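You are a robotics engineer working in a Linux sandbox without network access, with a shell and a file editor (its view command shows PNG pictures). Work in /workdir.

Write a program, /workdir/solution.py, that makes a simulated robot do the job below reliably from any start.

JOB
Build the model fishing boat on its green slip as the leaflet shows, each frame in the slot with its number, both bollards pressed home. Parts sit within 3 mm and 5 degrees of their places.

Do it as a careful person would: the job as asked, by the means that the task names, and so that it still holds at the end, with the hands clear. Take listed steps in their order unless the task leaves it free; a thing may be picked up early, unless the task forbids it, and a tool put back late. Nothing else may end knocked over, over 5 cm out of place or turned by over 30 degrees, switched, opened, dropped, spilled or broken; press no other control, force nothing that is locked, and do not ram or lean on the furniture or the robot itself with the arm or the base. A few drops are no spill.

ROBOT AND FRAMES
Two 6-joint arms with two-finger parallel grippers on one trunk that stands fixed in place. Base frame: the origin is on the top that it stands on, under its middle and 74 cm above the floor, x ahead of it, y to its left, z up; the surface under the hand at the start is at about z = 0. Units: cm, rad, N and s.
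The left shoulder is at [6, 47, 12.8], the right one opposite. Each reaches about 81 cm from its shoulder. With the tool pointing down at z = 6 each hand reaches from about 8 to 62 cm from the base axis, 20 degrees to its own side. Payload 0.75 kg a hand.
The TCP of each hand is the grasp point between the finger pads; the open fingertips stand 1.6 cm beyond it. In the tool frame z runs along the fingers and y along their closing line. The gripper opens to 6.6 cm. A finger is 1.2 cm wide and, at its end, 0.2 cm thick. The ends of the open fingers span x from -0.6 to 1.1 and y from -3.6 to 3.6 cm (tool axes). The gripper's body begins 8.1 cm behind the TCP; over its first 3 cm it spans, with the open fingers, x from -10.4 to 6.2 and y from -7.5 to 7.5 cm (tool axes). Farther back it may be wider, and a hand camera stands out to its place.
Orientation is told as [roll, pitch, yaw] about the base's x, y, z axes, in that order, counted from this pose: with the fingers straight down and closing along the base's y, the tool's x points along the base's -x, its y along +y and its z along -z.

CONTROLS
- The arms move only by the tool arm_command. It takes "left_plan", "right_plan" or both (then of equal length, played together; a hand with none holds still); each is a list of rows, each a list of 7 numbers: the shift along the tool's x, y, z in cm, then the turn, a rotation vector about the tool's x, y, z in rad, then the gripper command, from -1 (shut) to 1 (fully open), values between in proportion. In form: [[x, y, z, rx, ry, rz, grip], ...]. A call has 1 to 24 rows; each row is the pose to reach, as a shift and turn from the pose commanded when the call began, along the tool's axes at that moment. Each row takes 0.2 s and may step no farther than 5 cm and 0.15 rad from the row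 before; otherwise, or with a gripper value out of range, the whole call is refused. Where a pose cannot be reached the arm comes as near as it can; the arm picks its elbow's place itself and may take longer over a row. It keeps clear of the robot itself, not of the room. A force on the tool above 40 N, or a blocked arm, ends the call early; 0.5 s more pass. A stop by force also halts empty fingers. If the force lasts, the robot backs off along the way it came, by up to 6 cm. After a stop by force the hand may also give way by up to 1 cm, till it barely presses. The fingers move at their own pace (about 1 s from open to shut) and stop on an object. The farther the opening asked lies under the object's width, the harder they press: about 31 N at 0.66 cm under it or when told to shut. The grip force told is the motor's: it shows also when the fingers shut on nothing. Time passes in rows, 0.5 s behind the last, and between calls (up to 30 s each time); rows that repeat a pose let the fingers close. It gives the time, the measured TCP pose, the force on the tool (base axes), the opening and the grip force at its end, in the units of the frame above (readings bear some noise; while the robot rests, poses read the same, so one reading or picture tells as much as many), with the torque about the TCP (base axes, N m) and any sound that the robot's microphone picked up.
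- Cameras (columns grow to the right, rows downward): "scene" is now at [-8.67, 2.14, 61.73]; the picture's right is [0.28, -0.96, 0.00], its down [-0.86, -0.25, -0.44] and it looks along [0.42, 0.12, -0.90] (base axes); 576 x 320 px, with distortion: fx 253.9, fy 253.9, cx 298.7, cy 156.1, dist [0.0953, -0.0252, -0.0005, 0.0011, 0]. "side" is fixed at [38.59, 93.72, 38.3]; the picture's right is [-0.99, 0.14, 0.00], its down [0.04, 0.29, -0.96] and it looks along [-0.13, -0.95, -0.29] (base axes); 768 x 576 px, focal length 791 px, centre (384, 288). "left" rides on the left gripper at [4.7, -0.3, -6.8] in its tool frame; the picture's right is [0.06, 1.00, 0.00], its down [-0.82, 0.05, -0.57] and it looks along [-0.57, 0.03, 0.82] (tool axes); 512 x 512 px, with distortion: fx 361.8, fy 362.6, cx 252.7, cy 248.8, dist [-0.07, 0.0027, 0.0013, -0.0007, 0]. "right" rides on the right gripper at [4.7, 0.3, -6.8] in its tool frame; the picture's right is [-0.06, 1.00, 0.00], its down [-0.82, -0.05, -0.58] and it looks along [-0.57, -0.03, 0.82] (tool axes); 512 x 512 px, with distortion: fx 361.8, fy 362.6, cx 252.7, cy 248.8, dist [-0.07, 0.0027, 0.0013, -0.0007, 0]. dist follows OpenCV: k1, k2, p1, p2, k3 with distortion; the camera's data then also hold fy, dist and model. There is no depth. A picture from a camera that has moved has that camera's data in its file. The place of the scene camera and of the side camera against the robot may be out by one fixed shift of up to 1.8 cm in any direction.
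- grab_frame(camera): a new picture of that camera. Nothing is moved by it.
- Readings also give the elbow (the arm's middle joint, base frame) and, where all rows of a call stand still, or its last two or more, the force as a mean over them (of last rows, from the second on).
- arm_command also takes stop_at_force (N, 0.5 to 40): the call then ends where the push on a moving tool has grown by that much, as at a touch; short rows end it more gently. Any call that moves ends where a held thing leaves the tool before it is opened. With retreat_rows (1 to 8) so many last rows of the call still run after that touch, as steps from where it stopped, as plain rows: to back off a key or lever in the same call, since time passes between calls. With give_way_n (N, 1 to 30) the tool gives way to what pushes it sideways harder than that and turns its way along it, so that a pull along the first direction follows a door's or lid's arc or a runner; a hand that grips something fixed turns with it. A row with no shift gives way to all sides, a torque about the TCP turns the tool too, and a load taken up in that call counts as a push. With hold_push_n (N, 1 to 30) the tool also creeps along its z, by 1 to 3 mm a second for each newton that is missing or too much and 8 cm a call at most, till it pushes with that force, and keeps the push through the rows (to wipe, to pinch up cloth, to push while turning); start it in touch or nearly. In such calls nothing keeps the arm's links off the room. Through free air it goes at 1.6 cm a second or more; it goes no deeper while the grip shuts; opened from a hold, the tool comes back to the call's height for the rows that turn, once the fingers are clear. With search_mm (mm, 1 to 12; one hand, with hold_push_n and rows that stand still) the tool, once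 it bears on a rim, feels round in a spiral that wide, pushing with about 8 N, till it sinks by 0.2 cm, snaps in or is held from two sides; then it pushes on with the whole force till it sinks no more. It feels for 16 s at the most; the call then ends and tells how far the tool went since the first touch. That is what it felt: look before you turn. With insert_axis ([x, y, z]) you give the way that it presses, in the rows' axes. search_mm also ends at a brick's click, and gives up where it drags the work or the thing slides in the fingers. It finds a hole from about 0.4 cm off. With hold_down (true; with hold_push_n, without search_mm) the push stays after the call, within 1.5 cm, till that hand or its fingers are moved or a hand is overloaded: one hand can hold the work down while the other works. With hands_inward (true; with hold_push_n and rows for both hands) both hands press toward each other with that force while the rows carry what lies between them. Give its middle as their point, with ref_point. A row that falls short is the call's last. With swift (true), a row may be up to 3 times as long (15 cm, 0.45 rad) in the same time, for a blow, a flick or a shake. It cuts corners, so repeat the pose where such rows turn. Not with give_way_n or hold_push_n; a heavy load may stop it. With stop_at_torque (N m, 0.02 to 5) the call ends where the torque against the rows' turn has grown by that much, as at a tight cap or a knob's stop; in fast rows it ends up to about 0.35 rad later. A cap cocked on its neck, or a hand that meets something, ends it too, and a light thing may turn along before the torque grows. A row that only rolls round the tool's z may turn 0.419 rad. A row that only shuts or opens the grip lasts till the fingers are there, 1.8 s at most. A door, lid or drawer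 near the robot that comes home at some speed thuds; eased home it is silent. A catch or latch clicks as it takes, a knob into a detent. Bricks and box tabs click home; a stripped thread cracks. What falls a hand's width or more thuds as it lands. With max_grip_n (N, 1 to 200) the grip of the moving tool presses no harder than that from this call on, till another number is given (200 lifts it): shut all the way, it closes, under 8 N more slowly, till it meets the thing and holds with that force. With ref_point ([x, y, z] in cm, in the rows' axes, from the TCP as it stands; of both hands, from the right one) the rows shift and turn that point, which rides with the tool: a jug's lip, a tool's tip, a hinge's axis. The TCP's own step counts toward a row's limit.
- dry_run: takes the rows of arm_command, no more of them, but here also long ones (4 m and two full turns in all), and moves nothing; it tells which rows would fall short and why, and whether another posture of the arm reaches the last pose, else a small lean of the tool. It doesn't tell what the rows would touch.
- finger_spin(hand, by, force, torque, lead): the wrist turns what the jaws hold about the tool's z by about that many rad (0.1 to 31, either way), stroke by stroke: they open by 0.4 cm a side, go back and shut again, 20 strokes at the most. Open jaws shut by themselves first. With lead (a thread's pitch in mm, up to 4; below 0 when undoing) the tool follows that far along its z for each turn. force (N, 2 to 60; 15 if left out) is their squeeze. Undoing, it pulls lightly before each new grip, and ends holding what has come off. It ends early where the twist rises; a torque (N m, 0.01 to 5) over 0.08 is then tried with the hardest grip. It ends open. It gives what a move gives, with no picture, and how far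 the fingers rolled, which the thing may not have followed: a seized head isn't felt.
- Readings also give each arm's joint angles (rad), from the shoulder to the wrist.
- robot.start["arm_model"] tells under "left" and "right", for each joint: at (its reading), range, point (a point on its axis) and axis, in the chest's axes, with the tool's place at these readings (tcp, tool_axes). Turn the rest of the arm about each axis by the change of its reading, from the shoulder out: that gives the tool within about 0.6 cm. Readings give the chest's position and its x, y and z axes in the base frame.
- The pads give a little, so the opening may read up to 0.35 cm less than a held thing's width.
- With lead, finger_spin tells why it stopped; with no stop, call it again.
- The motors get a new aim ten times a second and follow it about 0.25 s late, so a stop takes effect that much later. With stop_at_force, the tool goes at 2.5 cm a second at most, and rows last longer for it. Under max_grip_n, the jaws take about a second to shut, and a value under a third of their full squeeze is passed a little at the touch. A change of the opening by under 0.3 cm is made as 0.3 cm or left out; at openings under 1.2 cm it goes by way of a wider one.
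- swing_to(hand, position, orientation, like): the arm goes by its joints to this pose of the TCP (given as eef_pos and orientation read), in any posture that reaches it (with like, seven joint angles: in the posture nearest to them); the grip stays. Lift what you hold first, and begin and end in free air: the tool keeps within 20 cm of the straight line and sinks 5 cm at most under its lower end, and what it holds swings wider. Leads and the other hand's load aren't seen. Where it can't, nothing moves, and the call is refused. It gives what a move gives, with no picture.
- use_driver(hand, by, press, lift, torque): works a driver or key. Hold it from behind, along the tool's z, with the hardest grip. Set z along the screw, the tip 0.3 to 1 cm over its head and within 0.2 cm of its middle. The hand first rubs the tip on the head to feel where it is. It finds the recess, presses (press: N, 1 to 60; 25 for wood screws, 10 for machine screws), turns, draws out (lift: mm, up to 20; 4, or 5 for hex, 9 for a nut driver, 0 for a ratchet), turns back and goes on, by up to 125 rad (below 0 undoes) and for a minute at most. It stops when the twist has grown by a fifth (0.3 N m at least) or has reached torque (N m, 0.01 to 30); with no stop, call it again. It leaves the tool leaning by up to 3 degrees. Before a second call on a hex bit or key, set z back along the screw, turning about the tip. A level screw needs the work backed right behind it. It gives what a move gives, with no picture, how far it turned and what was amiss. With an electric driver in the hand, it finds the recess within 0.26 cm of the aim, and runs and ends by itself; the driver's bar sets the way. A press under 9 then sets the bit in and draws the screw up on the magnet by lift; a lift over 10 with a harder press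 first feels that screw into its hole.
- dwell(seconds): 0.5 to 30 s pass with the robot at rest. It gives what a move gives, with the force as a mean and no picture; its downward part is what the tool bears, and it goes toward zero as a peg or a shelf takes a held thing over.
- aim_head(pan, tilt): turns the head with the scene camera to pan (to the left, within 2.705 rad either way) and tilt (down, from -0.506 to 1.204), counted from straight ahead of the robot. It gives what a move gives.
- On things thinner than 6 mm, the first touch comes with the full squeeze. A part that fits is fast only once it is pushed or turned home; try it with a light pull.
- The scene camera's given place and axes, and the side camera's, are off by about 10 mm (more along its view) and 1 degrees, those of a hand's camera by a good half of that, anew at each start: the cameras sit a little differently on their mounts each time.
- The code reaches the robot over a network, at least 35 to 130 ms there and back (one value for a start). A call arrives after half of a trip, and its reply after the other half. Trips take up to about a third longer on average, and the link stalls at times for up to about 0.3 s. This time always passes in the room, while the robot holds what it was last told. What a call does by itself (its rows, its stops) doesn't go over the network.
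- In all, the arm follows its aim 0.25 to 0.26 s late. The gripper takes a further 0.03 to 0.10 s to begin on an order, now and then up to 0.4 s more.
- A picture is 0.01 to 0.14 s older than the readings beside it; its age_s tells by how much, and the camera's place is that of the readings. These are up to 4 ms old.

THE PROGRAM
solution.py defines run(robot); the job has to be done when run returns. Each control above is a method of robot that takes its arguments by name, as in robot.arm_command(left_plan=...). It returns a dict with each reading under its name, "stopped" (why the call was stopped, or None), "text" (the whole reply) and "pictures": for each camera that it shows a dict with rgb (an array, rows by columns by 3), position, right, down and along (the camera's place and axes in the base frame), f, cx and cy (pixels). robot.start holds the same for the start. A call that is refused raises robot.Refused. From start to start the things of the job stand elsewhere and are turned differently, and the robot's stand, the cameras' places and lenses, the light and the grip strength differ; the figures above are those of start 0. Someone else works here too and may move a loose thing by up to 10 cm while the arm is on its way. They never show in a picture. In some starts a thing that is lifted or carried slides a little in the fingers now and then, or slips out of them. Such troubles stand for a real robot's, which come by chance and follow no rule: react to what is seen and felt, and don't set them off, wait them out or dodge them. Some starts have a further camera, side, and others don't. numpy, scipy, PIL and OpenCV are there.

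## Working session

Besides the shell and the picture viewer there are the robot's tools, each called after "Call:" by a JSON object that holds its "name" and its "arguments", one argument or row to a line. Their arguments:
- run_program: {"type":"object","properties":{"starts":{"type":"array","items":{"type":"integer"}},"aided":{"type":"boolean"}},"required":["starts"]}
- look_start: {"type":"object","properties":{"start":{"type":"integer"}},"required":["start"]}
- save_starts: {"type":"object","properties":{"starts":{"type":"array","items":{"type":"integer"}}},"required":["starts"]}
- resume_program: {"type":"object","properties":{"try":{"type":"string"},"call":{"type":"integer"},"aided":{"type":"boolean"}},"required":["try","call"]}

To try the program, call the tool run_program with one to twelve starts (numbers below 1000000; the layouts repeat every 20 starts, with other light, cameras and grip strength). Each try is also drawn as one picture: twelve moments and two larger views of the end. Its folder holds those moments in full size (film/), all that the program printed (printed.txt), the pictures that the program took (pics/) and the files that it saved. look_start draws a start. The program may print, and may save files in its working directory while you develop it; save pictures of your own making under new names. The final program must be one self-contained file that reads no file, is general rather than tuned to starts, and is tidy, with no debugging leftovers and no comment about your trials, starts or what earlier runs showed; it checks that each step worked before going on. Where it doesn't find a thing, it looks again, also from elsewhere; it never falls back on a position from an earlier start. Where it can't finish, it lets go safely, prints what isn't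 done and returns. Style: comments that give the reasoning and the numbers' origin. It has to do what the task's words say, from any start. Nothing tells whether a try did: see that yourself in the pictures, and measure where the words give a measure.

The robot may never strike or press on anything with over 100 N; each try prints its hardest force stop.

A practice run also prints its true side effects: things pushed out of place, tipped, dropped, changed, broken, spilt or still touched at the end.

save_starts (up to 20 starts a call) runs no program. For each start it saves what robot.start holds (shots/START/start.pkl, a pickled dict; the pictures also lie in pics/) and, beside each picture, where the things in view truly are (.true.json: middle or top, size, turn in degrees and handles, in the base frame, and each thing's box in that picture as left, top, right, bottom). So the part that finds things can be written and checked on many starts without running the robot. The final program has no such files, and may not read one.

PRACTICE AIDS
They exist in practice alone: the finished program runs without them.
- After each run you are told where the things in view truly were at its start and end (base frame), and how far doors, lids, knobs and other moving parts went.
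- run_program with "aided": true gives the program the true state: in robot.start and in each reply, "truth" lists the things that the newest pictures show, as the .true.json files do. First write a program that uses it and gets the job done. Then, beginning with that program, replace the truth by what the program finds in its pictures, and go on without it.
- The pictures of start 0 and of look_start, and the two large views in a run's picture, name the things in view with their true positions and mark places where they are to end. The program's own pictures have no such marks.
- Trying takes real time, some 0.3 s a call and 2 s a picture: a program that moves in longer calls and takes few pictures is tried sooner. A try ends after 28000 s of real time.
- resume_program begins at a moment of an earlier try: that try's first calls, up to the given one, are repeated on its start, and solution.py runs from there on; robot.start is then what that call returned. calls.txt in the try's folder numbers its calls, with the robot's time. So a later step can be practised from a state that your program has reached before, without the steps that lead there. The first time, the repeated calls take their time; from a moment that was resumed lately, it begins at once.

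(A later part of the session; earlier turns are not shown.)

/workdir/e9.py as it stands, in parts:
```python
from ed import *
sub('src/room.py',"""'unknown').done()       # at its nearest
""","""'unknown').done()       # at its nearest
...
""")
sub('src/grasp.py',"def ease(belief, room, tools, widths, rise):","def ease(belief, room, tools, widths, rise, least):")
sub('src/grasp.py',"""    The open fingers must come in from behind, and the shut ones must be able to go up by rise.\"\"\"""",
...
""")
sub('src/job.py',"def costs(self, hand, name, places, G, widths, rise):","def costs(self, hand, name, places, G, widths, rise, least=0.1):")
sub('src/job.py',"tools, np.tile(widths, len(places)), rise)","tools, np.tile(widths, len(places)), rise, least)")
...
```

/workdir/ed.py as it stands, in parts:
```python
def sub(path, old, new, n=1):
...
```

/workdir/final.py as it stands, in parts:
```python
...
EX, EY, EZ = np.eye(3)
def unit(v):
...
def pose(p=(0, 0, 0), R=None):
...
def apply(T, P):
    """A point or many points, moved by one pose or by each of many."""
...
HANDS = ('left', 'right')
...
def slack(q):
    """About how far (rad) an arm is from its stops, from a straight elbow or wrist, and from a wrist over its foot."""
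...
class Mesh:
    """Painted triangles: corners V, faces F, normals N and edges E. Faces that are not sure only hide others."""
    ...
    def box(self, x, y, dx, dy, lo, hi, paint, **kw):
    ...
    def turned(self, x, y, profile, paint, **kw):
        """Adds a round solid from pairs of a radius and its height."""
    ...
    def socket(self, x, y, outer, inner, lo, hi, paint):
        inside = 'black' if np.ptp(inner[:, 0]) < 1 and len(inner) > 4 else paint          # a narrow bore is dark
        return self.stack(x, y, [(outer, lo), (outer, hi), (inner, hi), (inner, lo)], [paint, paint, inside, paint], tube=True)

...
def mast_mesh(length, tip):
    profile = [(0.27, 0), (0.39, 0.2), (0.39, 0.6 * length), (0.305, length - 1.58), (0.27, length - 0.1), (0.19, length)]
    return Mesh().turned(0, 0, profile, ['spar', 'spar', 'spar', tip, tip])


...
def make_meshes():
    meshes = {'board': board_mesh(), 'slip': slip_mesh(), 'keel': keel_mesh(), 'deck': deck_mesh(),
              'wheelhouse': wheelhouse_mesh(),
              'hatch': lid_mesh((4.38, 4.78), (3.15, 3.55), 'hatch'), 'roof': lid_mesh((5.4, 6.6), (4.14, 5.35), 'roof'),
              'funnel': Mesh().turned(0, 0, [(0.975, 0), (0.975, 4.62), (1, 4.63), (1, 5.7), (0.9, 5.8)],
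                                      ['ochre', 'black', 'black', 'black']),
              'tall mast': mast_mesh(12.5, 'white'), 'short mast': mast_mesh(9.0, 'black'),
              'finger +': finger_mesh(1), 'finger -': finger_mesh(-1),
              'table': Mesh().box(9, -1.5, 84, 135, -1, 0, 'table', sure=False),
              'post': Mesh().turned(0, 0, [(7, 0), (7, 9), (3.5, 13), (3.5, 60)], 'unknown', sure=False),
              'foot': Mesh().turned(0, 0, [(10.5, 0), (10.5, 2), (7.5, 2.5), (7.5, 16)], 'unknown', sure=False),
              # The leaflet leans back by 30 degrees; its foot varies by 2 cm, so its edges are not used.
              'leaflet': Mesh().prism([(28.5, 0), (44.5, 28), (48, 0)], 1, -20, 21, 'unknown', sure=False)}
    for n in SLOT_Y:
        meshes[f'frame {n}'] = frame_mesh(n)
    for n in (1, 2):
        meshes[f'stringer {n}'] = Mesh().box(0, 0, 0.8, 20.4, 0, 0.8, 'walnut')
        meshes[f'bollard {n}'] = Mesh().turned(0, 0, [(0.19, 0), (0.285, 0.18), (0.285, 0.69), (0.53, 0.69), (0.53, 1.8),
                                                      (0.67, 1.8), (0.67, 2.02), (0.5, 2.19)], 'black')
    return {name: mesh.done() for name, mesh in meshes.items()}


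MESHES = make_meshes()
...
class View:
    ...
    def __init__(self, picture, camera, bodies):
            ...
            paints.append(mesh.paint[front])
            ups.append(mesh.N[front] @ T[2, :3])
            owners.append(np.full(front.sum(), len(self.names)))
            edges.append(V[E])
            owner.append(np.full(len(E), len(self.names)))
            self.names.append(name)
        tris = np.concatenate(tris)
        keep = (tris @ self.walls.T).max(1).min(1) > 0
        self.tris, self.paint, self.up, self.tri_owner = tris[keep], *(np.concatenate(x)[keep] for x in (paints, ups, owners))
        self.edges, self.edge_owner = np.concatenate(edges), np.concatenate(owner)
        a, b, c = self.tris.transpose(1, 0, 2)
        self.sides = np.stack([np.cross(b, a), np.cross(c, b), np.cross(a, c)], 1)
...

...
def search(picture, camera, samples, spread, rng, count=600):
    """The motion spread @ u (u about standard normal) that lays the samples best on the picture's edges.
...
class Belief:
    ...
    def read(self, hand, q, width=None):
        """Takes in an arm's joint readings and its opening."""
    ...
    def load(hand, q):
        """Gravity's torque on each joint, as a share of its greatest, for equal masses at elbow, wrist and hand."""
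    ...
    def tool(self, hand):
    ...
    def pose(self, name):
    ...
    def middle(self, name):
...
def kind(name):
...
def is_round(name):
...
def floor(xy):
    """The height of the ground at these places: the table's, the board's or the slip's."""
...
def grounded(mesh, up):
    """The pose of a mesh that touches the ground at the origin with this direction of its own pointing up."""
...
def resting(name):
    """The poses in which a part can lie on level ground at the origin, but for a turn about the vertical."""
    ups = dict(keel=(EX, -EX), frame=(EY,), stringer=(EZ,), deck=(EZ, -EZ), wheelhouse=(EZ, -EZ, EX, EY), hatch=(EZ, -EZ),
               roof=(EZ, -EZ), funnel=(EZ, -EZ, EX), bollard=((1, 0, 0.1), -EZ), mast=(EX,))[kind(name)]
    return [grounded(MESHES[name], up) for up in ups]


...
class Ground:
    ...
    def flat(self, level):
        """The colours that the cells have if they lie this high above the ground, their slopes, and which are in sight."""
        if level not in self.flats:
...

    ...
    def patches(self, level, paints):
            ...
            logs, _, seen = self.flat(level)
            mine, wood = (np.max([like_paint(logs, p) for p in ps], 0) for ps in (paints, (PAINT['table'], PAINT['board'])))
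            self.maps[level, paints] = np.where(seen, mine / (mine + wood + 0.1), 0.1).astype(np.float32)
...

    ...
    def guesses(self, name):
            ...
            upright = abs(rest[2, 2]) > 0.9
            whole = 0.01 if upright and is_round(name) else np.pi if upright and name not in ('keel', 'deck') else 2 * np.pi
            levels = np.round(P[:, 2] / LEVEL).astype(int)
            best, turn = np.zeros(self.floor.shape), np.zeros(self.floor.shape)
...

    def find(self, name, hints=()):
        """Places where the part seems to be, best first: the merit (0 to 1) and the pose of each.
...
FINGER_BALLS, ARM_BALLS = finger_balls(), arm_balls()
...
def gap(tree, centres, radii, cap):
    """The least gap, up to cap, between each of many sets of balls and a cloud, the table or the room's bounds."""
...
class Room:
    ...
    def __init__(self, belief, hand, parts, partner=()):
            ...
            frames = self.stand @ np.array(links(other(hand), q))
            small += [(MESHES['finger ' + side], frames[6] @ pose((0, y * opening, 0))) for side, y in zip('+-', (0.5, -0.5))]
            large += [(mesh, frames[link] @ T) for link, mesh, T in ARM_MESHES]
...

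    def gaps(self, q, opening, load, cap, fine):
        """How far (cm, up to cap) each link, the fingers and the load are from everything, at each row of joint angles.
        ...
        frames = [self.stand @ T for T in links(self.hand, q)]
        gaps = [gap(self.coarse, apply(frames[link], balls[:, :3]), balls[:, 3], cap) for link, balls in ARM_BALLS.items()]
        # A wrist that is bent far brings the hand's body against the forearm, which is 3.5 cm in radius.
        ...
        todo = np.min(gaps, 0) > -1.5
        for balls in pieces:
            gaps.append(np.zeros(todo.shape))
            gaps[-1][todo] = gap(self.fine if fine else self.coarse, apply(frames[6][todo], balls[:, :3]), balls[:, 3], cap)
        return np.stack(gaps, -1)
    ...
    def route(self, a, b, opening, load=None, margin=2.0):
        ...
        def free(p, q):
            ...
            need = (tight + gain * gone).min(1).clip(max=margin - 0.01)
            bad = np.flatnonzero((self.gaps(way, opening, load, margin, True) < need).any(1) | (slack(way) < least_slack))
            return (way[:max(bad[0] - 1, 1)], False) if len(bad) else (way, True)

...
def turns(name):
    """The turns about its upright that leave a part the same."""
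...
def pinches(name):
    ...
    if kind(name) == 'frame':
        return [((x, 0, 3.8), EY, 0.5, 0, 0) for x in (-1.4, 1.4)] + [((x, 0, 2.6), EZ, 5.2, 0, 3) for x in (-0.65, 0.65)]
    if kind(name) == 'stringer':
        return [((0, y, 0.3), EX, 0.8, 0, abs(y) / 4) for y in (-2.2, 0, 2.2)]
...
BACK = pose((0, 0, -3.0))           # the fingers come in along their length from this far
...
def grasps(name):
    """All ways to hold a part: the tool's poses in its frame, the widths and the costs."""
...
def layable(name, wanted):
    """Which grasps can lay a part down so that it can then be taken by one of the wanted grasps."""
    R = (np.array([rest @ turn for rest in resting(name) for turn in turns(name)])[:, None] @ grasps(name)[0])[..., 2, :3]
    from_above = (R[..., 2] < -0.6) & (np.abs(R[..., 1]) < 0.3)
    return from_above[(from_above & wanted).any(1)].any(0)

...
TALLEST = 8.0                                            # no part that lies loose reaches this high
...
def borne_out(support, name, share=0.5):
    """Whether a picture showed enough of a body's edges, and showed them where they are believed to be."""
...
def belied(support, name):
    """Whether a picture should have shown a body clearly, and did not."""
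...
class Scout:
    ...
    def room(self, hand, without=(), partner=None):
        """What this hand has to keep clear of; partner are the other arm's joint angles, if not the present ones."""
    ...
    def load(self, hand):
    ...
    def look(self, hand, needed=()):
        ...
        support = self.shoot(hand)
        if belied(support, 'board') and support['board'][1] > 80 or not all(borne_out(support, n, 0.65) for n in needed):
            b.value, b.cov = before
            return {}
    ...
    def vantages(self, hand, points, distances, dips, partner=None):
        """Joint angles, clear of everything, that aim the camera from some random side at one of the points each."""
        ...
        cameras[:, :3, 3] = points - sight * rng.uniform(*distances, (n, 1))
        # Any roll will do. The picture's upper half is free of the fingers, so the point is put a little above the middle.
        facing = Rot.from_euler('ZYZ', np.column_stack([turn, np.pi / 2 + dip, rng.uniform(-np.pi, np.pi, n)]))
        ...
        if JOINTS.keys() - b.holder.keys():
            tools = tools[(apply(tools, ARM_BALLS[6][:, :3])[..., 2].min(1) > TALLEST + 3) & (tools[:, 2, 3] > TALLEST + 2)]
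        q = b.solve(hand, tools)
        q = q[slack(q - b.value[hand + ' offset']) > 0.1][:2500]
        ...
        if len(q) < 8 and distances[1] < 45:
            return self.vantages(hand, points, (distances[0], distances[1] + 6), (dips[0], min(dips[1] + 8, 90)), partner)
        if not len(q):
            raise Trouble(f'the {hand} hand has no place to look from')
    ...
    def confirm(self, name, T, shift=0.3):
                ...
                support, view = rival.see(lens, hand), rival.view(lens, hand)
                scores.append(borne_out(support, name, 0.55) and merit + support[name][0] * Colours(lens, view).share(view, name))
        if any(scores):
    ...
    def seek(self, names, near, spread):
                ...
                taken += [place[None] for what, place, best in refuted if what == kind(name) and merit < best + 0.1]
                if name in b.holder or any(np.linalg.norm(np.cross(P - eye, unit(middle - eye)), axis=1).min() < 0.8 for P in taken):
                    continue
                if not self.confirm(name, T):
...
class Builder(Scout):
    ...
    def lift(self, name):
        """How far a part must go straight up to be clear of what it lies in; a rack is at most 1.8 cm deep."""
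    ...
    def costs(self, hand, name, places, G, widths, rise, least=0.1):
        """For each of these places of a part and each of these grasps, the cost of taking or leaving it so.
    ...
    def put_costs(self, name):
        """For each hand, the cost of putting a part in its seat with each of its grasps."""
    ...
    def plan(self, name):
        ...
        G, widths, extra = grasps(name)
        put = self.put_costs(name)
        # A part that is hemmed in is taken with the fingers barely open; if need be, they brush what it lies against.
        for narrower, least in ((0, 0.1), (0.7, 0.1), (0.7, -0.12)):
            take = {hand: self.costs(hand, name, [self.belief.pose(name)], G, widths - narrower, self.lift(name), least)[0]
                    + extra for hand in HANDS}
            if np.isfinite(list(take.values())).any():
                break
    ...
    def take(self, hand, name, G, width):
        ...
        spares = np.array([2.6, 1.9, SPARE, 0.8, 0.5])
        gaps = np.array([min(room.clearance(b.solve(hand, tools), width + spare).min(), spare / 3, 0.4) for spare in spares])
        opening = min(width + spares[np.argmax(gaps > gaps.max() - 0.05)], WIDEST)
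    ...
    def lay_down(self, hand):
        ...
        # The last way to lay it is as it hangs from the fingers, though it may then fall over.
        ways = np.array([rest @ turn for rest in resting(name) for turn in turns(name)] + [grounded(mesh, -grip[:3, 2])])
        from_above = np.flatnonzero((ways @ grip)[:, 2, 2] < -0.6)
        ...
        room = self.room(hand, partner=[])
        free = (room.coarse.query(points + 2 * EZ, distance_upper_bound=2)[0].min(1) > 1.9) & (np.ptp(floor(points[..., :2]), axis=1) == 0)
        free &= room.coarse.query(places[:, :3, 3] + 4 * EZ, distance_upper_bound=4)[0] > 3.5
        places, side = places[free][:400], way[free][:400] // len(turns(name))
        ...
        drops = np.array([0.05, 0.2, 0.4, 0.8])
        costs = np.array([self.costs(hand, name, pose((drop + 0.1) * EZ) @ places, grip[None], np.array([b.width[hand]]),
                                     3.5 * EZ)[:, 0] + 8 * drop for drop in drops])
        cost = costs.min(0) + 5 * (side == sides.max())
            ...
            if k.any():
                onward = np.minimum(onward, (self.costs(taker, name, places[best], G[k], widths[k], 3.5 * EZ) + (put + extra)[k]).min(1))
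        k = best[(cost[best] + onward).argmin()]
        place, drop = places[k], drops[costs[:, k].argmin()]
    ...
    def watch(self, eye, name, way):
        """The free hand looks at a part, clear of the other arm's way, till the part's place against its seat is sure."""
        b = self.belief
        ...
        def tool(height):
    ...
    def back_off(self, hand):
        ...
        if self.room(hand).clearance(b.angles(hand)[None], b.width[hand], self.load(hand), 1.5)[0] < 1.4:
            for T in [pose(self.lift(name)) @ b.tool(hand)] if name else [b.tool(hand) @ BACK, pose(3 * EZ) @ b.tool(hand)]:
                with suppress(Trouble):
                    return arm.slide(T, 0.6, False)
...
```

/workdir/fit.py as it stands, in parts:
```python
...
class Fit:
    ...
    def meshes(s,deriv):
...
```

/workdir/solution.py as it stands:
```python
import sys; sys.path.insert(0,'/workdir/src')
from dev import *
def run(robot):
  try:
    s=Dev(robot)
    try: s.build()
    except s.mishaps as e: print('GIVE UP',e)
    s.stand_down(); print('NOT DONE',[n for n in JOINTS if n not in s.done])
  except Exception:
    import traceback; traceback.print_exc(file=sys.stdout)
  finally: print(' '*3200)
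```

```bash
cd /workdir && cat src/belief.py
```

```text
import copy
from scipy.linalg import block_diag
from sight import *
from kit import *

# ---- What the robot believes ----


def weigh(S, weight, camera):
    """The weighted transpose of one body's edge samples, for least squares.

    Errors of shape and shading are shared by a body's edges, so no number of them says more than about 0.1 mm,
    0.1 degrees, and 0.3 % of its distance."""
    W, middle = S['twist'].T * weight, S['P'].mean(0)
    depth = np.r_[0.003 * (middle - camera[:3, 3]), 0, 0, 0]
    floor = np.column_stack([adjoint(pose(middle)) * np.repeat((0.008, 0.0015), 3), depth])
    return np.linalg.solve(np.eye(6) + W @ S['twist'] @ floor @ floor.T, W)


class Belief:
    """One Kalman filter over the robot's place, the errors of its arms and cameras, and the pose of every part.

    The tools truly lie several degrees from where they are read. Fixed joint offsets, sag under gravity and the
    camera's seat explain that to about 0.5 mm; the rest is play, which is forgotten as a joint moves."""

    PLAY = np.array([0.0015, 0.0015, 0.0015, 0.002, 0.002, 0.002])

    def __init__(self, stand, start):
        self.value, self.at, self.cov = {}, {}, np.zeros((0, 0))       # at: a quantity's rows in the covariance
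        self.q, self.width = {}, {}                                    # the readings of each arm
        self.holder, self.fast = {}, set()                             # what each part rides with; the seated ones
        self.rng = np.random.default_rng(0)
        self.add('stand', stand, [1.5, 1.5, 0.1, 0.002, 0.002, 0.03])
        for hand in HANDS:
            self.q[hand], self.width[hand] = joints(start, hand), start[hand + '_width']
            mount = inv(fk(hand, self.q[hand])) @ Picture(start['pictures'][hand]).told
            self.add(hand + ' mount', mount, [0.3, 0.3, 0.6, 0.008, 0.008, 0.008])
            self.add(hand + ' offset', np.zeros(6), [0.015, 0.015, 0.02, 0.025, 0.03, 0.03])
            self.add(hand + ' sag', np.zeros(6), [1e-4, 0.01, 0.01, 0.01, 0.01, 1e-4])
            self.add(hand + ' play', np.zeros(6), self.PLAY)
            self.add(hand + ' jaws', np.zeros(2), [0.015, 0.015])

    def add(self, name, value, sigma):
        """Enters a quantity anew, unrelated to all others."""
        if name not in self.at:
            n = len(self.cov)
            self.at[name] = slice(n, n + len(sigma))
            self.cov = np.pad(self.cov, (0, len(sigma)))
        k = self.at[name]
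        self.value[name] = value
        self.cov[k], self.cov[:, k] = 0, 0
        self.cov[k, k] = np.diag(np.square(sigma))

    def place(self, name, T, shift, turn):
        """Enters a part that lies loose at about T, to within a shift and a turn in the board's axes."""
        self.holder[name] = 'board'
        self.add(name, T, np.full(6, 1e-4))
        self.loosen(name, shift, turn)

    def fasten(self, name, holder, T, shift, turn):
        """Enters a part that sits at T on another. It has only its play there, whatever a shadow may suggest."""
        self.holder[name] = holder
        self.add(name, T, np.r_[np.broadcast_to(shift, 3), np.broadcast_to(turn, 3)])
        self.fast.add(name)

    def forget(self, name):
        for rider in [part for part, holder in self.holder.items() if holder == name]:
            self.hand_over(rider, 'board')
        self.holder.pop(name, None)
        self.fast.discard(name)

    def swap(self, one, two):
        """Two like parts trade names."""
        for table in (self.value, self.at, self.holder):
            table[one], table[two] = table[two], table[one]

    def loosen(self, name, shift, turn, frame=None):
        """A part may have shifted and turned by this much, in the given frame or else about its own middle."""
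        T = self.pose(name)
        A = adjoint(inv(T) @ (pose(self.middle(name)) if frame is None else frame))
        L = A * np.r_[np.broadcast_to(shift, 3), np.broadcast_to(turn, 3)]
        self.cov[self.at[name], self.at[name]] += L @ L.T

    def slip(self, name, scale):
        """A held part may have slipped by about scale (cm), mainly along the pads."""
        pads = self.tool(self.holder[name]) @ pose(TIP)
        self.loosen(name, scale * np.array([1, 0.4, 1]), scale * np.array([0.2, 0.4, 0.2]), pads)

    def jog(self, scale):
        """The boat may have been pushed by about scale (cm): the slip slides, and the keel rolls by up to 1.5 degrees."""
        self.loosen('slip', (scale, scale, 0), (0, 0, 0.07 * scale))
        if 'keel' in self.fast:
            self.loosen('keel', 0, EY * min(0.15 * scale, 0.015), self.pose('keel'))

    def fade(self, name, keep, sigma):
        """Forgets all but a share of what is known of a quantity that wanders by sigma about zero."""
        k = self.at[name]
        keep = np.broadcast_to(keep, self.value[name].shape)
        self.value[name] = self.value[name] * keep
        self.cov[k] *= keep[:, None]
        self.cov[:, k] *= keep
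        self.cov[k, k] += np.diag((1 - keep ** 2) * np.square(sigma))

    def copy(self):
        twin = copy.copy(self)
        for name in ('value', 'at', 'cov', 'q', 'width', 'holder', 'fast'):
            setattr(twin, name, getattr(self, name).copy())
        return twin

    def become(self, twin):
        vars(self).update(vars(twin.copy()))

    def read(self, hand, q, width=None):
        """Takes in an arm's joint readings and its opening."""
        self.fade(hand + ' play', np.exp(-np.abs(q - self.q[hand]) / 0.03), self.PLAY)
        self.q[hand] = q
        if width is not None:
            self.fade(hand + ' jaws', np.exp(-abs(width - self.width[hand]) / 0.1), 0.015)
            self.width[hand] = width

    def hand_over(self, name, holder):
        """From now on the part rides with this holder: a hand, the board or another part."""
        T, before = self.pose(name), self.twist(name)
        self.holder[name], self.value[name] = holder, inv(self.pose(holder)) @ T
        self.fast.discard(name)
        F = np.eye(len(self.cov))
        F[self.at[name]] = adjoint(inv(T)) @ (before - self.twist(holder))
        self.cov = F @ self.cov @ F.T

    def held(self, hand):
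        return next((name for name, holder in self.holder.items() if holder == hand), None)

    # Poses in the board's frame

    @staticmethod
    def load(hand, q):
        """Gravity's torque on each joint, as a share of its greatest, for equal masses at elbow, wrist and hand."""
        frames, J = links(hand, q), joint_twists(hand, q)
        masses = ((2, frames[2][:3, 3]), (3, frames[3][:3, 3]), (6, apply(frames[6], (0, 0, -11))))
        torque = sum(-(J[2] + J[3] * p[1] - J[4] * p[0]) * (np.arange(6) < n) for n, p in masses)
        return torque / (1, 150, 70, 9, 9, 1)

    def error(self, hand, q):
        """How far the true joint angles are from these readings."""
        return self.value[hand + ' offset'] + self.value[hand + ' sag'] * self.load(hand, q) + self.value[hand + ' play']

    def angles(self, hand):
        return self.q[hand] + self.error(hand, self.q[hand])

    def tool(self, hand):
        return self.value['stand'] @ fk(hand, self.angles(hand))

    def camera(self, hand):
        return self.tool(hand) @ self.value[hand + ' mount']

    def pose(self, name):
        if name in self.holder:
            return self.pose(self.holder[name]) @ self.value[name]
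        return self.tool(name) if name in HANDS else np.eye(4)

    def middle(self, name):
        return apply(self.pose(name), MESHES[name].centre)

    def solve(self, hand, T):
        """The true joint angles that put the tool at T."""
        return ik(hand, inv(self.value['stand']) @ T)

    # How each pose moves with the filter's state, as a motion about the board's origin

    def tool_twist(self, hand):
        A = np.zeros((6, len(self.cov)))
        A[:, self.at['stand']] = adjoint(self.value['stand'])
        J = adjoint(self.value['stand']) @ joint_twists(hand, self.angles(hand))
        A[:, self.at[hand + ' offset']] = A[:, self.at[hand + ' play']] = J
        A[:, self.at[hand + ' sag']] = J * self.load(hand, self.q[hand])
        return A

    def twist(self, name):
        if name in self.holder:
            A = self.twist(self.holder[name])
            A[:, self.at[name]] = adjoint(self.pose(name))
            return A
        hand = name.split()[0]
        A = self.tool_twist(hand) if hand in HANDS else np.zeros((6, len(self.cov)))
        if name.endswith('camera'):
            A[:, self.at[hand + ' mount']] = adjoint(self.camera(hand))
        elif 'finger' in name:
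            A[:3, self.at[hand + ' jaws'].start + name.endswith('-')] = self.tool(hand)[:3, 1]
        return A

    def doubt(self, name, against='board', point=None):
        """Standard deviations of a part's place and turn against another body, in the board's axes."""
        point = self.middle(name) if point is None else point
        A = adjoint(pose(-np.asarray(point))) @ (self.twist(name) - self.twist(against))
        return np.sqrt(np.einsum('ij,jk,ik->i', A, self.cov, A).clip(0))

    def bodies(self, eye):
        """All that this hand's camera may see."""
        out = [(name, MESHES[name], np.eye(4)) for name in ('table', 'leaflet', 'board')]
        out += [(name, MESHES[name], self.value['stand'] @ T) for name, T in STAND]
        out += [(name, MESHES[name], self.pose(name)) for name in self.holder]
        for hand in HANDS:
            frames = self.value['stand'] @ np.array(links(hand, self.angles(hand)))
            for k, side in enumerate('+-'):
                y = (0.5 - k) * self.width[hand] + self.value[hand + ' jaws'][k]
                out.append((f'{hand} finger {side}', MESHES['finger ' + side], frames[6] @ pose((0, y, 0))))
            if hand != eye:
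                out += [('arm', mesh, frames[link] @ T) for link, mesh, T in ARM_MESHES]
        return out

    def shift(self, base, step):
        for name, k in self.at.items():
            self.value[name] = base[name] @ nudge(step[k]) if base[name].ndim == 2 else base[name] + step[k]

    # Pictures

    def view(self, picture, hand):
        view = View(picture, self.camera(hand), self.bodies(hand))
        eye = self.twist(hand + ' camera')
        view.twists = np.array([self.twist(name) - eye for name in view.names])
        return view

    def foresee(self, picture, hand, q):
        """The belief as it would be after a picture from joint angles q that showed just what is expected."""
        twin = self.copy()
        twin.read(hand, q - self.error(hand, q))
        view = twin.view(picture, hand)
        S = view.sample(8)
        contrast = (np.abs(S['expect']).max(1) / 0.5).clip(0, 1) ** 2
        seen = np.flatnonzero(np.bincount(S['owner'], contrast, len(view.names)) > 3)
        if len(seen):
            M = block_diag(*(weigh(pick(S, mine), 0.5 * contrast[mine], view.camera) @ S['twist'][mine]
                             for mine in S['owner'] == seen[:, None]))
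            A = np.concatenate(view.twists[seen])
            AP = A @ twin.cov
            twin.cov -= AP.T @ np.linalg.solve(np.eye(len(M)) + M @ AP @ A.T, M @ AP)
        return twin

    def acquire(self, picture, hand):
        """Wide search: a step of the state that brings every doubtful body to within a pixel or two of its picture.

        First the hand's own fingers, which fix the camera's seat, then the board with all that is sure on it,
        which fixes the arm, then the other hand and each doubtful part by itself."""
        base, cov, step = dict(self.value), self.cov, np.zeros(len(self.cov))
        view = self.view(picture, hand)
        S = view.sample(8)
        parts = [name for name in view.names if name in self.holder]
        sure = [name for name in parts if self.holder[name] not in HANDS
                and (self.doubt(name) * np.repeat((1, MESHES[name].radius), 3)).max() < 0.25]
        groups = [[f'{hand} finger +', f'{hand} finger -'], ['board'] + sure]
        groups += [[name] for name in parts if name not in sure]
        groups += [[f'{other(hand)} finger +', f'{other(hand)} finger -']]
        for group in groups:
            owners = [view.names.index(name) for name in group if name in view.names]
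            mine = pick(S, np.isin(S['owner'], owners))
            if len(mine['P']) < 8:
                continue
            A = view.twists[owners[0]]
            size, ways = np.linalg.eigh(A @ cov @ A.T)
            spread = ways * np.sqrt(size.clip(1e-12))
            J = mine['twist'] @ spread / np.sqrt(len(mine['P']))
            if np.linalg.norm(J) < 1.8:
                continue
            u = search(picture, view.camera, lambda scale: view.sample_of(owners, scale), spread, self.rng)
            J = np.linalg.qr(J, mode='r')
            H, found = J @ np.linalg.solve(spread, A), J @ u
            gain = cov @ H.T @ np.linalg.inv(H @ cov @ H.T + 0.4 ** 2 * np.eye(len(H)))
            step, cov = step + gain @ found, cov - gain @ H @ cov
            self.shift(base, step)
            view = self.view(picture, hand)
            S = view.sample(8)
        self.value = base
        return step

    def see(self, picture, hand):
        """Takes a picture in. What it does not bear out is loosened and fitted again, and the better fit is kept."""
        for arm in HANDS:
            self.fade(arm + ' play', 0.96, self.PLAY)
        prior = dict(self.value), self.cov.copy()
        support = self.fit(picture, hand)
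        for scale in (1, 2.5):
            poor = [name for name, (share, count) in support.items() if share < 0.6 and count >= 15 and name not in self.fast]
            if not poor:
                break
            best = self.value, self.cov
            self.value, self.cov = dict(prior[0]), prior[1].copy()
            for name in poor:
                arm = next((h for h in HANDS if name.startswith(h)), hand)
                if name == 'boat':
                    self.jog(0.15 * scale)
                elif self.holder.get(name) in HANDS:
                    self.slip(name, 0.2 * scale)
                elif name in self.holder:
                    # What lies on the ground may slide, but will hardly rise or tilt, whatever its shadow suggests.
                    up = 0.1 if self.holder[name] == 'board' else 1
                    self.loosen(name, 0.1 * scale * np.array([1, 1, up]), 0.025 * scale * np.array([up, up, 1]))
                elif name == 'board' or arm != hand:
                    k = self.at[arm + ' play']
                    self.cov[k, k] += np.diag((2 * scale * self.PLAY) ** 2)
            again = self.fit(picture, hand)
            gain = sum((again[name][0] - share) * count for name, (share, count) in support.items()
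                       if name in again and name != 'boat')
            if gain > 0.1 * min(support[name][1] for name in poor) + 4:
                support = again
            else:
                self.value, self.cov = best
        # Pictures share their errors, so many of them must not add up to certainty.
        for name in support.keys() & self.holder.keys() - self.fast:
            self.loosen(name, 0.003, 0.0005)
        self.jog(0.004)
        return support

    def fit(self, picture, hand):
        """Fits everything in view to the picture's edges.

        Returns, for each body in view and for the boat as a whole, the share of its edges that the picture bears
        out, and the number of its clear ones."""
        step = self.acquire(picture, hand)
        base = dict(self.value)
        size, ways = np.linalg.eigh(self.cov)
        L = ways * np.sqrt(size.clip(1e-14))
        u = np.linalg.solve(L, step)
        for widths, least in (((3, 2.2, 1.6), 0), ((1.6, 1.2, 1, 1), 0.3)):
            self.shift(base, L @ u)
            view, origin = self.view(picture, hand), u
            S = view.sample(4)
            where, score = edge_profiles(picture, S, int(2.5 * widths[0] + 2))
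            A, owner = view.twists @ L, S['owner']
            contrast = np.where(S['unknown'], 0.5, np.abs(S['expect']).max(1)).clip(0.05, 0.5)
            clear = contrast > 0.25
            for width in widths:
                offset = (S['twist'] * (A @ (u - origin))[owner]).sum(1)
                found, weight = match(where, score, offset, width)
                weight = weight / (1 + ((found - offset) / width) ** 2)
                H, g, support = np.eye(len(u)), np.zeros(len(u)), {}
                for k, name in enumerate(view.names):
                    mine = owner == k
                    if (mine & clear).sum() < 4:
                        continue
                    # In the shade, it may be just the edges that should be faint that show.
                    share = max(np.average(weight[mine] > 0.25, weights=w[mine]) for w in (clear, contrast))
                    support[name] = share, (mine & clear).sum()
                    if support[name][0] < least:
                        continue
                    J, W = S['twist'][mine], weigh(pick(S, mine), weight[mine] / (1.3 * width) ** 2, view.camera)
                    H += A[k].T @ W @ J @ A[k]
                    g += A[k].T @ W @ (found[mine] + J @ A[k] @ origin)
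                u = np.linalg.solve(H, g)
        self.shift(base, L @ u)
        self.cov = L @ np.linalg.solve(H, L.T)
        if self.fast & support.keys():
            shares, counts = np.transpose([support[name] for name in self.fast & support.keys()])
            support['boat'] = np.average(shares, weights=counts), counts.sum()
        return support
```

```bash
cd /workdir && cp final.py final_prev.py && cat > e10.py <<'E'
from ed import *
def wrap(path, before, after, indent):
    sub('src/'+path+'.py', before+' '+after, before+'\n'+' '*indent+after)
wrap('mesh','(inner, hi), (inner, lo)],','[paint, paint, inside, paint], tube=True)',26)
wrap('kit','(0.39, 0.6 * length),','(0.305, length - 1.58)',15)
wrap('kit',"(3.15, 3.55), 'hatch'),","'roof': lid_mesh",14)
sub('src/kit.py',"""    for n in (1, 2):
        meshes[f'stringer {n}'] = Mesh().box(0, 0, 0.8, 20.4, 0, 0.8, 'walnut')
        meshes[f'bollard {n}'] = Mesh().turned(0, 0, [(0.19, 0), (0.285, 0.18), (0.285, 0.69), (0.53, 0.69), (0.53, 1.8),
                                                      (0.67, 1.8), (0.67, 2.02), (0.5, 2.19)], 'black')
""","""    for n in (1, 2):
        meshes[f'stringer {n}'] = Mesh().box(0, 0, 0.8, 20.4, 0, 0.8, 'walnut')
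        meshes[f'bollard {n}'] = Mesh().turned(0, 0, [(0.19, 0), (0.285, 0.18), (0.285, 0.69), (0.53, 0.69),
                                                      (0.53, 1.8), (0.67, 1.8), (0.67, 2.02), (0.5, 2.19)], 'black')
""")
sub('src/sight.py',"""        self.tris, self.paint, self.up, self.tri_owner = tris[keep], *(np.concatenate(x)[keep] for x in (paints, ups, owners))
""","""        self.tris = tris[keep]
        self.paint, self.up, self.tri_owner = (np.concatenate(x)[keep] for x in (paints, ups, owners))
""")
sub('src/belief.py',"the slip slides, and the keel rolls by up to 1.5 degrees.","the slip slides, the keel rolls by up to 1.5 degrees.")
sub('src/belief.py',"""        return self.value[hand + ' offset'] + self.value[hand + ' sag'] * self.load(hand, q) + self.value[hand + ' play']
""","""        offset, sag, play = (self.value[f'{hand} {name}'] for name in ('offset', 'sag', 'play'))
        return offset + sag * self.load(hand, q) + play
""")
wrap('belief','in support.items()','if share < 0.6 and count >= 15',20)
sub('src/find.py',"""wheelhouse=(EZ, -EZ, EX, EY), hatch=(EZ, -EZ),
               roof=(EZ, -EZ), funnel=(EZ, -EZ, EX), bollard=((1, 0, 0.1), -EZ), mast=(EX,))[kind(name)]
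    return [grounded(MESHES[name], up) for up in ups]""","""wheelhouse=(EZ, -EZ, EX, EY),
               hatch=(EZ, -EZ), roof=(EZ, -EZ), funnel=(EZ, -EZ, EX), bollard=((1, 0, 0.1), -EZ), mast=(EX,))
    return [grounded(MESHES[name], up) for up in ups[kind(name)]]""")
sub('src/find.py',"The colours that the cells have if they lie this high above the ground, their slopes, and which are in sight.","The cells' colours if they lie this high above the ground, their slopes, and which cells are in sight.")
wrap('find','for p in ps], 0)',"for ps in (paints,",26)
sub('src/find.py',"""            whole = 0.01 if upright and is_round(name) else np.pi if upright and name not in ('keel', 'deck') else 2 * np.pi
""","""            whole = 2 * np.pi if not upright or name in ('keel', 'deck') else 0.01 if is_round(name) else np.pi
""")
wrap('room','pose((0, y * opening, 0)))',"for side, y in zip",22)
wrap('room','balls[:, 3], cap)','for link, balls in ARM_BALLS.items()]',16)
sub('src/room.py',"""        for balls in pieces:
            gaps.append(np.zeros(todo.shape))
            gaps[-1][todo] = gap(self.fine if fine else self.coarse, apply""","""        tree = self.fine if fine else self.coarse
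        for balls in pieces:
            gaps.append(np.zeros(todo.shape))
            gaps[-1][todo] = gap(tree, apply""")
sub('src/room.py',"""            bad = np.flatnonzero((self.gaps(way, opening, load, margin, True) < need).any(1) | (slack(way) < least_slack))
""","""            close = (self.gaps(way, opening, load, margin, True) < need).any(1)
            bad = np.flatnonzero(close | (slack(way) < least_slack))
""")
sub('src/grasp.py',"""        return [((x, 0, 3.8), EY, 0.5, 0, 0) for x in (-1.4, 1.4)] + [((x, 0, 2.6), EZ, 5.2, 0, 3) for x in (-0.65, 0.65)]
""","""        return ([((x, 0, 3.8), EY, 0.5, 0, 0) for x in (-1.4, 1.4)]
                + [((x, 0, 2.6), EZ, 5.2, 0, 3) for x in (-0.65, 0.65)])
""")
sub('src/grasp.py',"""    R = (np.array([rest @ turn for rest in resting(name) for turn in turns(name)])[:, None] @ grasps(name)[0])[..., 2, :3]
    from_above = (R[..., 2] < -0.6) & (np.abs(R[..., 1]) < 0.3)
""","""    lying = np.array([rest @ turn for rest in resting(name) for turn in turns(name)])
    up = (lying[:, None] @ grasps(name)[0])[..., 2, :3]
    from_above = (up[..., 2] < -0.6) & (np.abs(up[..., 1]) < 0.3)
""")
sub('src/scout.py',"""        if belied(support, 'board') and support['board'][1] > 80 or not all(borne_out(support, n, 0.65) for n in needed):
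""","""        astray = belied(support, 'board') and support['board'][1] > 80
        if astray or not all(borne_out(support, name, 0.65) for name in needed):
""")
sub('src/scout.py',"# Any roll will do. The picture's upper half is free of the fingers, so the point is put a little above the middle.","# Any roll will do. The picture's upper half is free of the fingers, so the point is put a little high in it.")
sub('src/scout.py',"""            tools = tools[(apply(tools, ARM_BALLS[6][:, :3])[..., 2].min(1) > TALLEST + 3) & (tools[:, 2, 3] > TALLEST + 2)]
""","""            lowest = apply(tools, ARM_BALLS[6][:, :3])[..., 2].min(1)
            tools = tools[(lowest > TALLEST + 3) & (tools[:, 2, 3] > TALLEST + 2)]
""")
sub('src/scout.py',"""            return self.vantages(hand, points, (distances[0], distances[1] + 6), (dips[0], min(dips[1] + 8, 90)), partner)
""","""            farther, steeper = (distances[0], distances[1] + 6), (dips[0], min(dips[1] + 8, 90))
            return self.vantages(hand, points, farther, steeper, partner)
""")
wrap('scout','scores.append(borne_out(support, name, 0.55)','and merit +',30)
sub('src/scout.py',"""                if name in b.holder or any(np.linalg.norm(np.cross(P - eye, unit(middle - eye)), axis=1).min() < 0.8 for P in taken):
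""","""                off_sight = (np.linalg.norm(np.cross(P - eye, unit(middle - eye)), axis=1).min() for P in taken)
                if name in b.holder or min(off_sight, default=np.inf) < 0.8:
""")
sub('src/job.py',"""            take = {hand: self.costs(hand, name, [self.belief.pose(name)], G, widths - narrower, self.lift(name), least)[0]
                    + extra for hand in HANDS}
""","""            take = {hand: self.costs(hand, name, [place], G, widths - narrower, self.lift(name), least)[0] + extra
                    for hand in HANDS}
""")
sub('src/job.py',"""        put = self.put_costs(name)
        # A part that is hemmed""","""        put, place = self.put_costs(name), self.belief.pose(name)
        # A part that is hemmed""")
wrap('job','spare / 3, 0.4)','for spare in spares])',25)
wrap('job','for turn in turns(name)]','+ [grounded(mesh',24)
sub('src/job.py',"""        free = (room.coarse.query(points + 2 * EZ, distance_upper_bound=2)[0].min(1) > 1.9) & (np.ptp(floor(points[..., :2]), axis=1) == 0)
""","""        free = np.ptp(floor(points[..., :2]), axis=1) == 0
        free &= room.coarse.query(points + 2 * EZ, distance_upper_bound=2)[0].min(1) > 1.9
""")
sub('src/job.py',"""grip[None], np.array([b.width[hand]]),
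                                     3.5 * EZ)""","""grip[None],
                                     np.array([b.width[hand]]), 3.5 * EZ)""")
sub('src/job.py',"""                onward = np.minimum(onward, (self.costs(taker, name, places[best], G[k], widths[k], 3.5 * EZ) + (put + extra)[k]).min(1))
""","""                take = self.costs(taker, name, places[best], G[k], widths[k], 3.5 * EZ)
                onward = np.minimum(onward, (take + (put + extra)[k]).min(1))
""")
sub('src/job.py',"The free hand looks at a part, clear of the other arm's way, till the part's place against its seat is sure.","The free hand looks at a part, clear of the other arm's way, till its place against its seat is sure.")
sub('src/job.py',"""            for T in [pose(self.lift(name)) @ b.tool(hand)] if name else [b.tool(hand) @ BACK, pose(3 * EZ) @ b.tool(hand)]:
""","""            tool = b.tool(hand)
            for T in [pose(self.lift(name)) @ tool] if name else [tool @ BACK, pose(3 * EZ) @ tool]:
""")
E
python e10.py && python build.py && diff final_prev.py final.py | grep -c '^>' && cp final.py solution.py && cat > q6.py <<'E'
import ast,builtins,sys,symtable
src=open('solution.py').read()
ns={}; exec(compile(src,'solution.py','exec'),ns)
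def walk(t):
    for s in t.get_symbols():
        if s.is_global() and s.is_referenced() and s.get_name() not in ns and not hasattr(builtins,s.get_name()): print('undefined',s.get_name(),t.get_name())
    for c in t.get_children(): walk(c)
walk(symtable.symtable(src,'s','exec'))
import re
tree=ast.parse(src)
names=[n.name for n in ast.walk(tree) if isinstance(n,(ast.FunctionDef,ast.ClassDef))]+[k for k in ns if not k.startswith('__')]
print('used once:',sorted({n for n in names if len(re.findall(r'\b'+n+r'\b',src))==1}))
print([l for l in src.split('\n') if re.search(r'open\(|trial|start \d|run \d|earlier|TODO',l)])
E
python q6.py; cat mock.py | head -50
```

```text
2605 lines; longest 120 over 120: 0
62
undefined i top
undefined name top
undefined n top
undefined link top
undefined middle top
undefined size top
undefined pitch top
undefined hand top
undefined y top
used once: ['run']
[]
"""runs solution.py against a kinematic stand-in, to catch slips in the code and test the planning"""
import os,sys; os.environ['OMP_NUM_THREADS']='1'; os.environ['OPENBLAS_NUM_THREADS']='1'
from dv import *
import dev
from dev import *
class Mock:
    class Refused(Exception): pass
    def __init__(s,k):
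        s.start=pickle.load(open(f'/workdir/shots/{k}/start.pkl','rb')); s.T={h:fk(h,joints(s.start,h)) for h in HANDS}; s.w={h:6.6 for h in HANDS}; s.k=k; s.calls=0; s.rows=0
    def follow(s,h,T):
        q=ik(h,T); q=q-Arm.SAG*Belief.load(h,q); p=s.__dict__.setdefault('q',{}); p[h]=p.get(h,q).clip(q-Arm.DRAG,q+Arm.DRAG); return p[h]
    def reply(s):
        r=dict(s.start); s.calls+=1
        for h in HANDS:
            q=s.follow(h,s.T[h]); r[h+'_joint angles']=np.insert(q,2,0); r[h+'_width']=s.w[h]; r[h+'_eef_pos']=fk(h,q)[:3,3]
        return r
    def swing_to(s,hand,position,orientation,like): s.T[hand]=fk(hand,np.delete(like,2)); return s.reply()
    def arm_command(s,**kw):
        for h in HANDS:
            if h+'_plan' in kw:
                R=np.array(kw[h+'_plan']); assert len(R)<=24; P=np.array([np.eye(4)]+[nudge(r[:6]) for r in R]); D=inv(P[:-1])@P[1:]; s.rows+=len(R)
                assert np.linalg.norm(D[:,:3,3],axis=1).max()<5 and np.linalg.norm(rotvec(D),axis=1).max()<.15
                [s.follow(h,s.T[h]@p) for p in P]; s.T[h]=s.T[h]@P[-1]; s.w[h]=(R[-1,6]+1)*3.3 if R[-1,6]>-1 else getattr(s,'expect',.4)
        return s.reply()
    def aim_head(s,**kw): return s.reply()
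    def dwell(s,**kw): return s.reply()
    def grab_frame(s,camera): return s.start
def look(s,hand):
    b=s.belief; b.cov=b.foresee(s.lens[hand],hand,b.angles(hand)).cov; w,V=np.linalg.eigh((b.cov+b.cov.T)/2); b.cov=(V*w.clip(1e-14))@V.T; s.k+=1
    return {n:(1.,100) for n in list(b.holder)+['board','boat']+[f'{h} finger {x}' for h in HANDS for x in '+-']}
Dev.shoot=look
_take=Dev.take
def take(s,hand,name,G,width):
    s.robot._r.expect=width-.1; return _take(s,hand,name,G,width)
Dev.take=take
_put=Dev.put
def put(s,hand,name,turn):
    _put(s,hand,name,turn); s.belief.value[name]=pose(JOINTS[name][1])@turn
Dev.put=put
NM={'white wheelhouse':'wheelhouse','wheelhouse roof':'roof','hatch cover':'hatch','boat funnel':'funnel'}
BOLL={0:((-2.6,-29.9),(-6.5,-27)),1:((-1,-30),(-9.4,-16.8)),2:((-6.3,-22.1),(-6.5,-25.6)),3:((-4.6,-43.8),(-6.6,-13.5)),4:((-4.3,-21.7),(-1.3,-30)),8:((-8.6,-26),(-8.7,-14.9)),11:((-5.3,-42.5),(-9.5,-21.5)),13:((-7.3,-14.6),(-7.2,-20.7)),18:((1.7,-35),(-2.5,-25.4)),19:((-3,-25.5),(-1.4,-32))}
def seek(s,names,near,spread):
    k=s.robot._r.k; things=json.load(open(f'/workdir/shots/{k}/pics/000_scene.true.json'))['things']; m=[t for t in things if t['name']=='tall mast'][0]['centre']; org=np.array([m[0]-2,m[1]+22.5,0]); rng=np.random.default_rng(k)
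    for t in things:
        n=NM.get(t['name'])
        if n in names:
            R=rot(EZ*np.radians(t['yaw']+90))@rot(EX*np.radians(t['tilt'] if t['tilt']>45 else 0)); s.belief.place(n,pose(np.array(t['centre'])-org,R)@pose(-MESHES[n].centre),.05,.01)
    for i in (1,2):
        if f'bollard {i}' in names:
            xy=BOLL[k][i-1] if k in BOLL else rng.uniform((-10,-42),(-7,-14)); s.belief.place(f'bollard {i}',pose((*xy,.9*(xy[0]>-5.5 and xy[1]>-42)),rot(EZ*rng.uniform(0,6.3)))@resting('bollard 1')[0],.05,.01)
```

```bash
cd /workdir && nproc; env | grep -i thread; python -c "
import numpy,cv2; print(cv2.getNumThreads())
try:
    import threadpoolctl; print(threadpoolctl.threadpool_info())
except Exception as e: print(e)"; rm -rf runs/037_start11[235]; (timeout 500 python mock.py 3 2>&1 | tail -30 | cut -c1-200)
```

```text
2
2
No module named 'threadpoolctl'
Looking about: the left camera does not show the board
Looking about: the left camera does not show the board
Looking about: the left camera does not show the board
Looking about: the left camera does not show the board
Cannot go on: the hands cannot look about
Not done: keel, frame 1, frame 2, frame 3, frame 4, frame 5, frame 6, stringer 1, stringer 2, deck, wheelhouse, hatch, funnel, roof, bollard 1, bollard 2, tall mast, short mast
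layout 3 calls 41 rows 281 cpu 69
```

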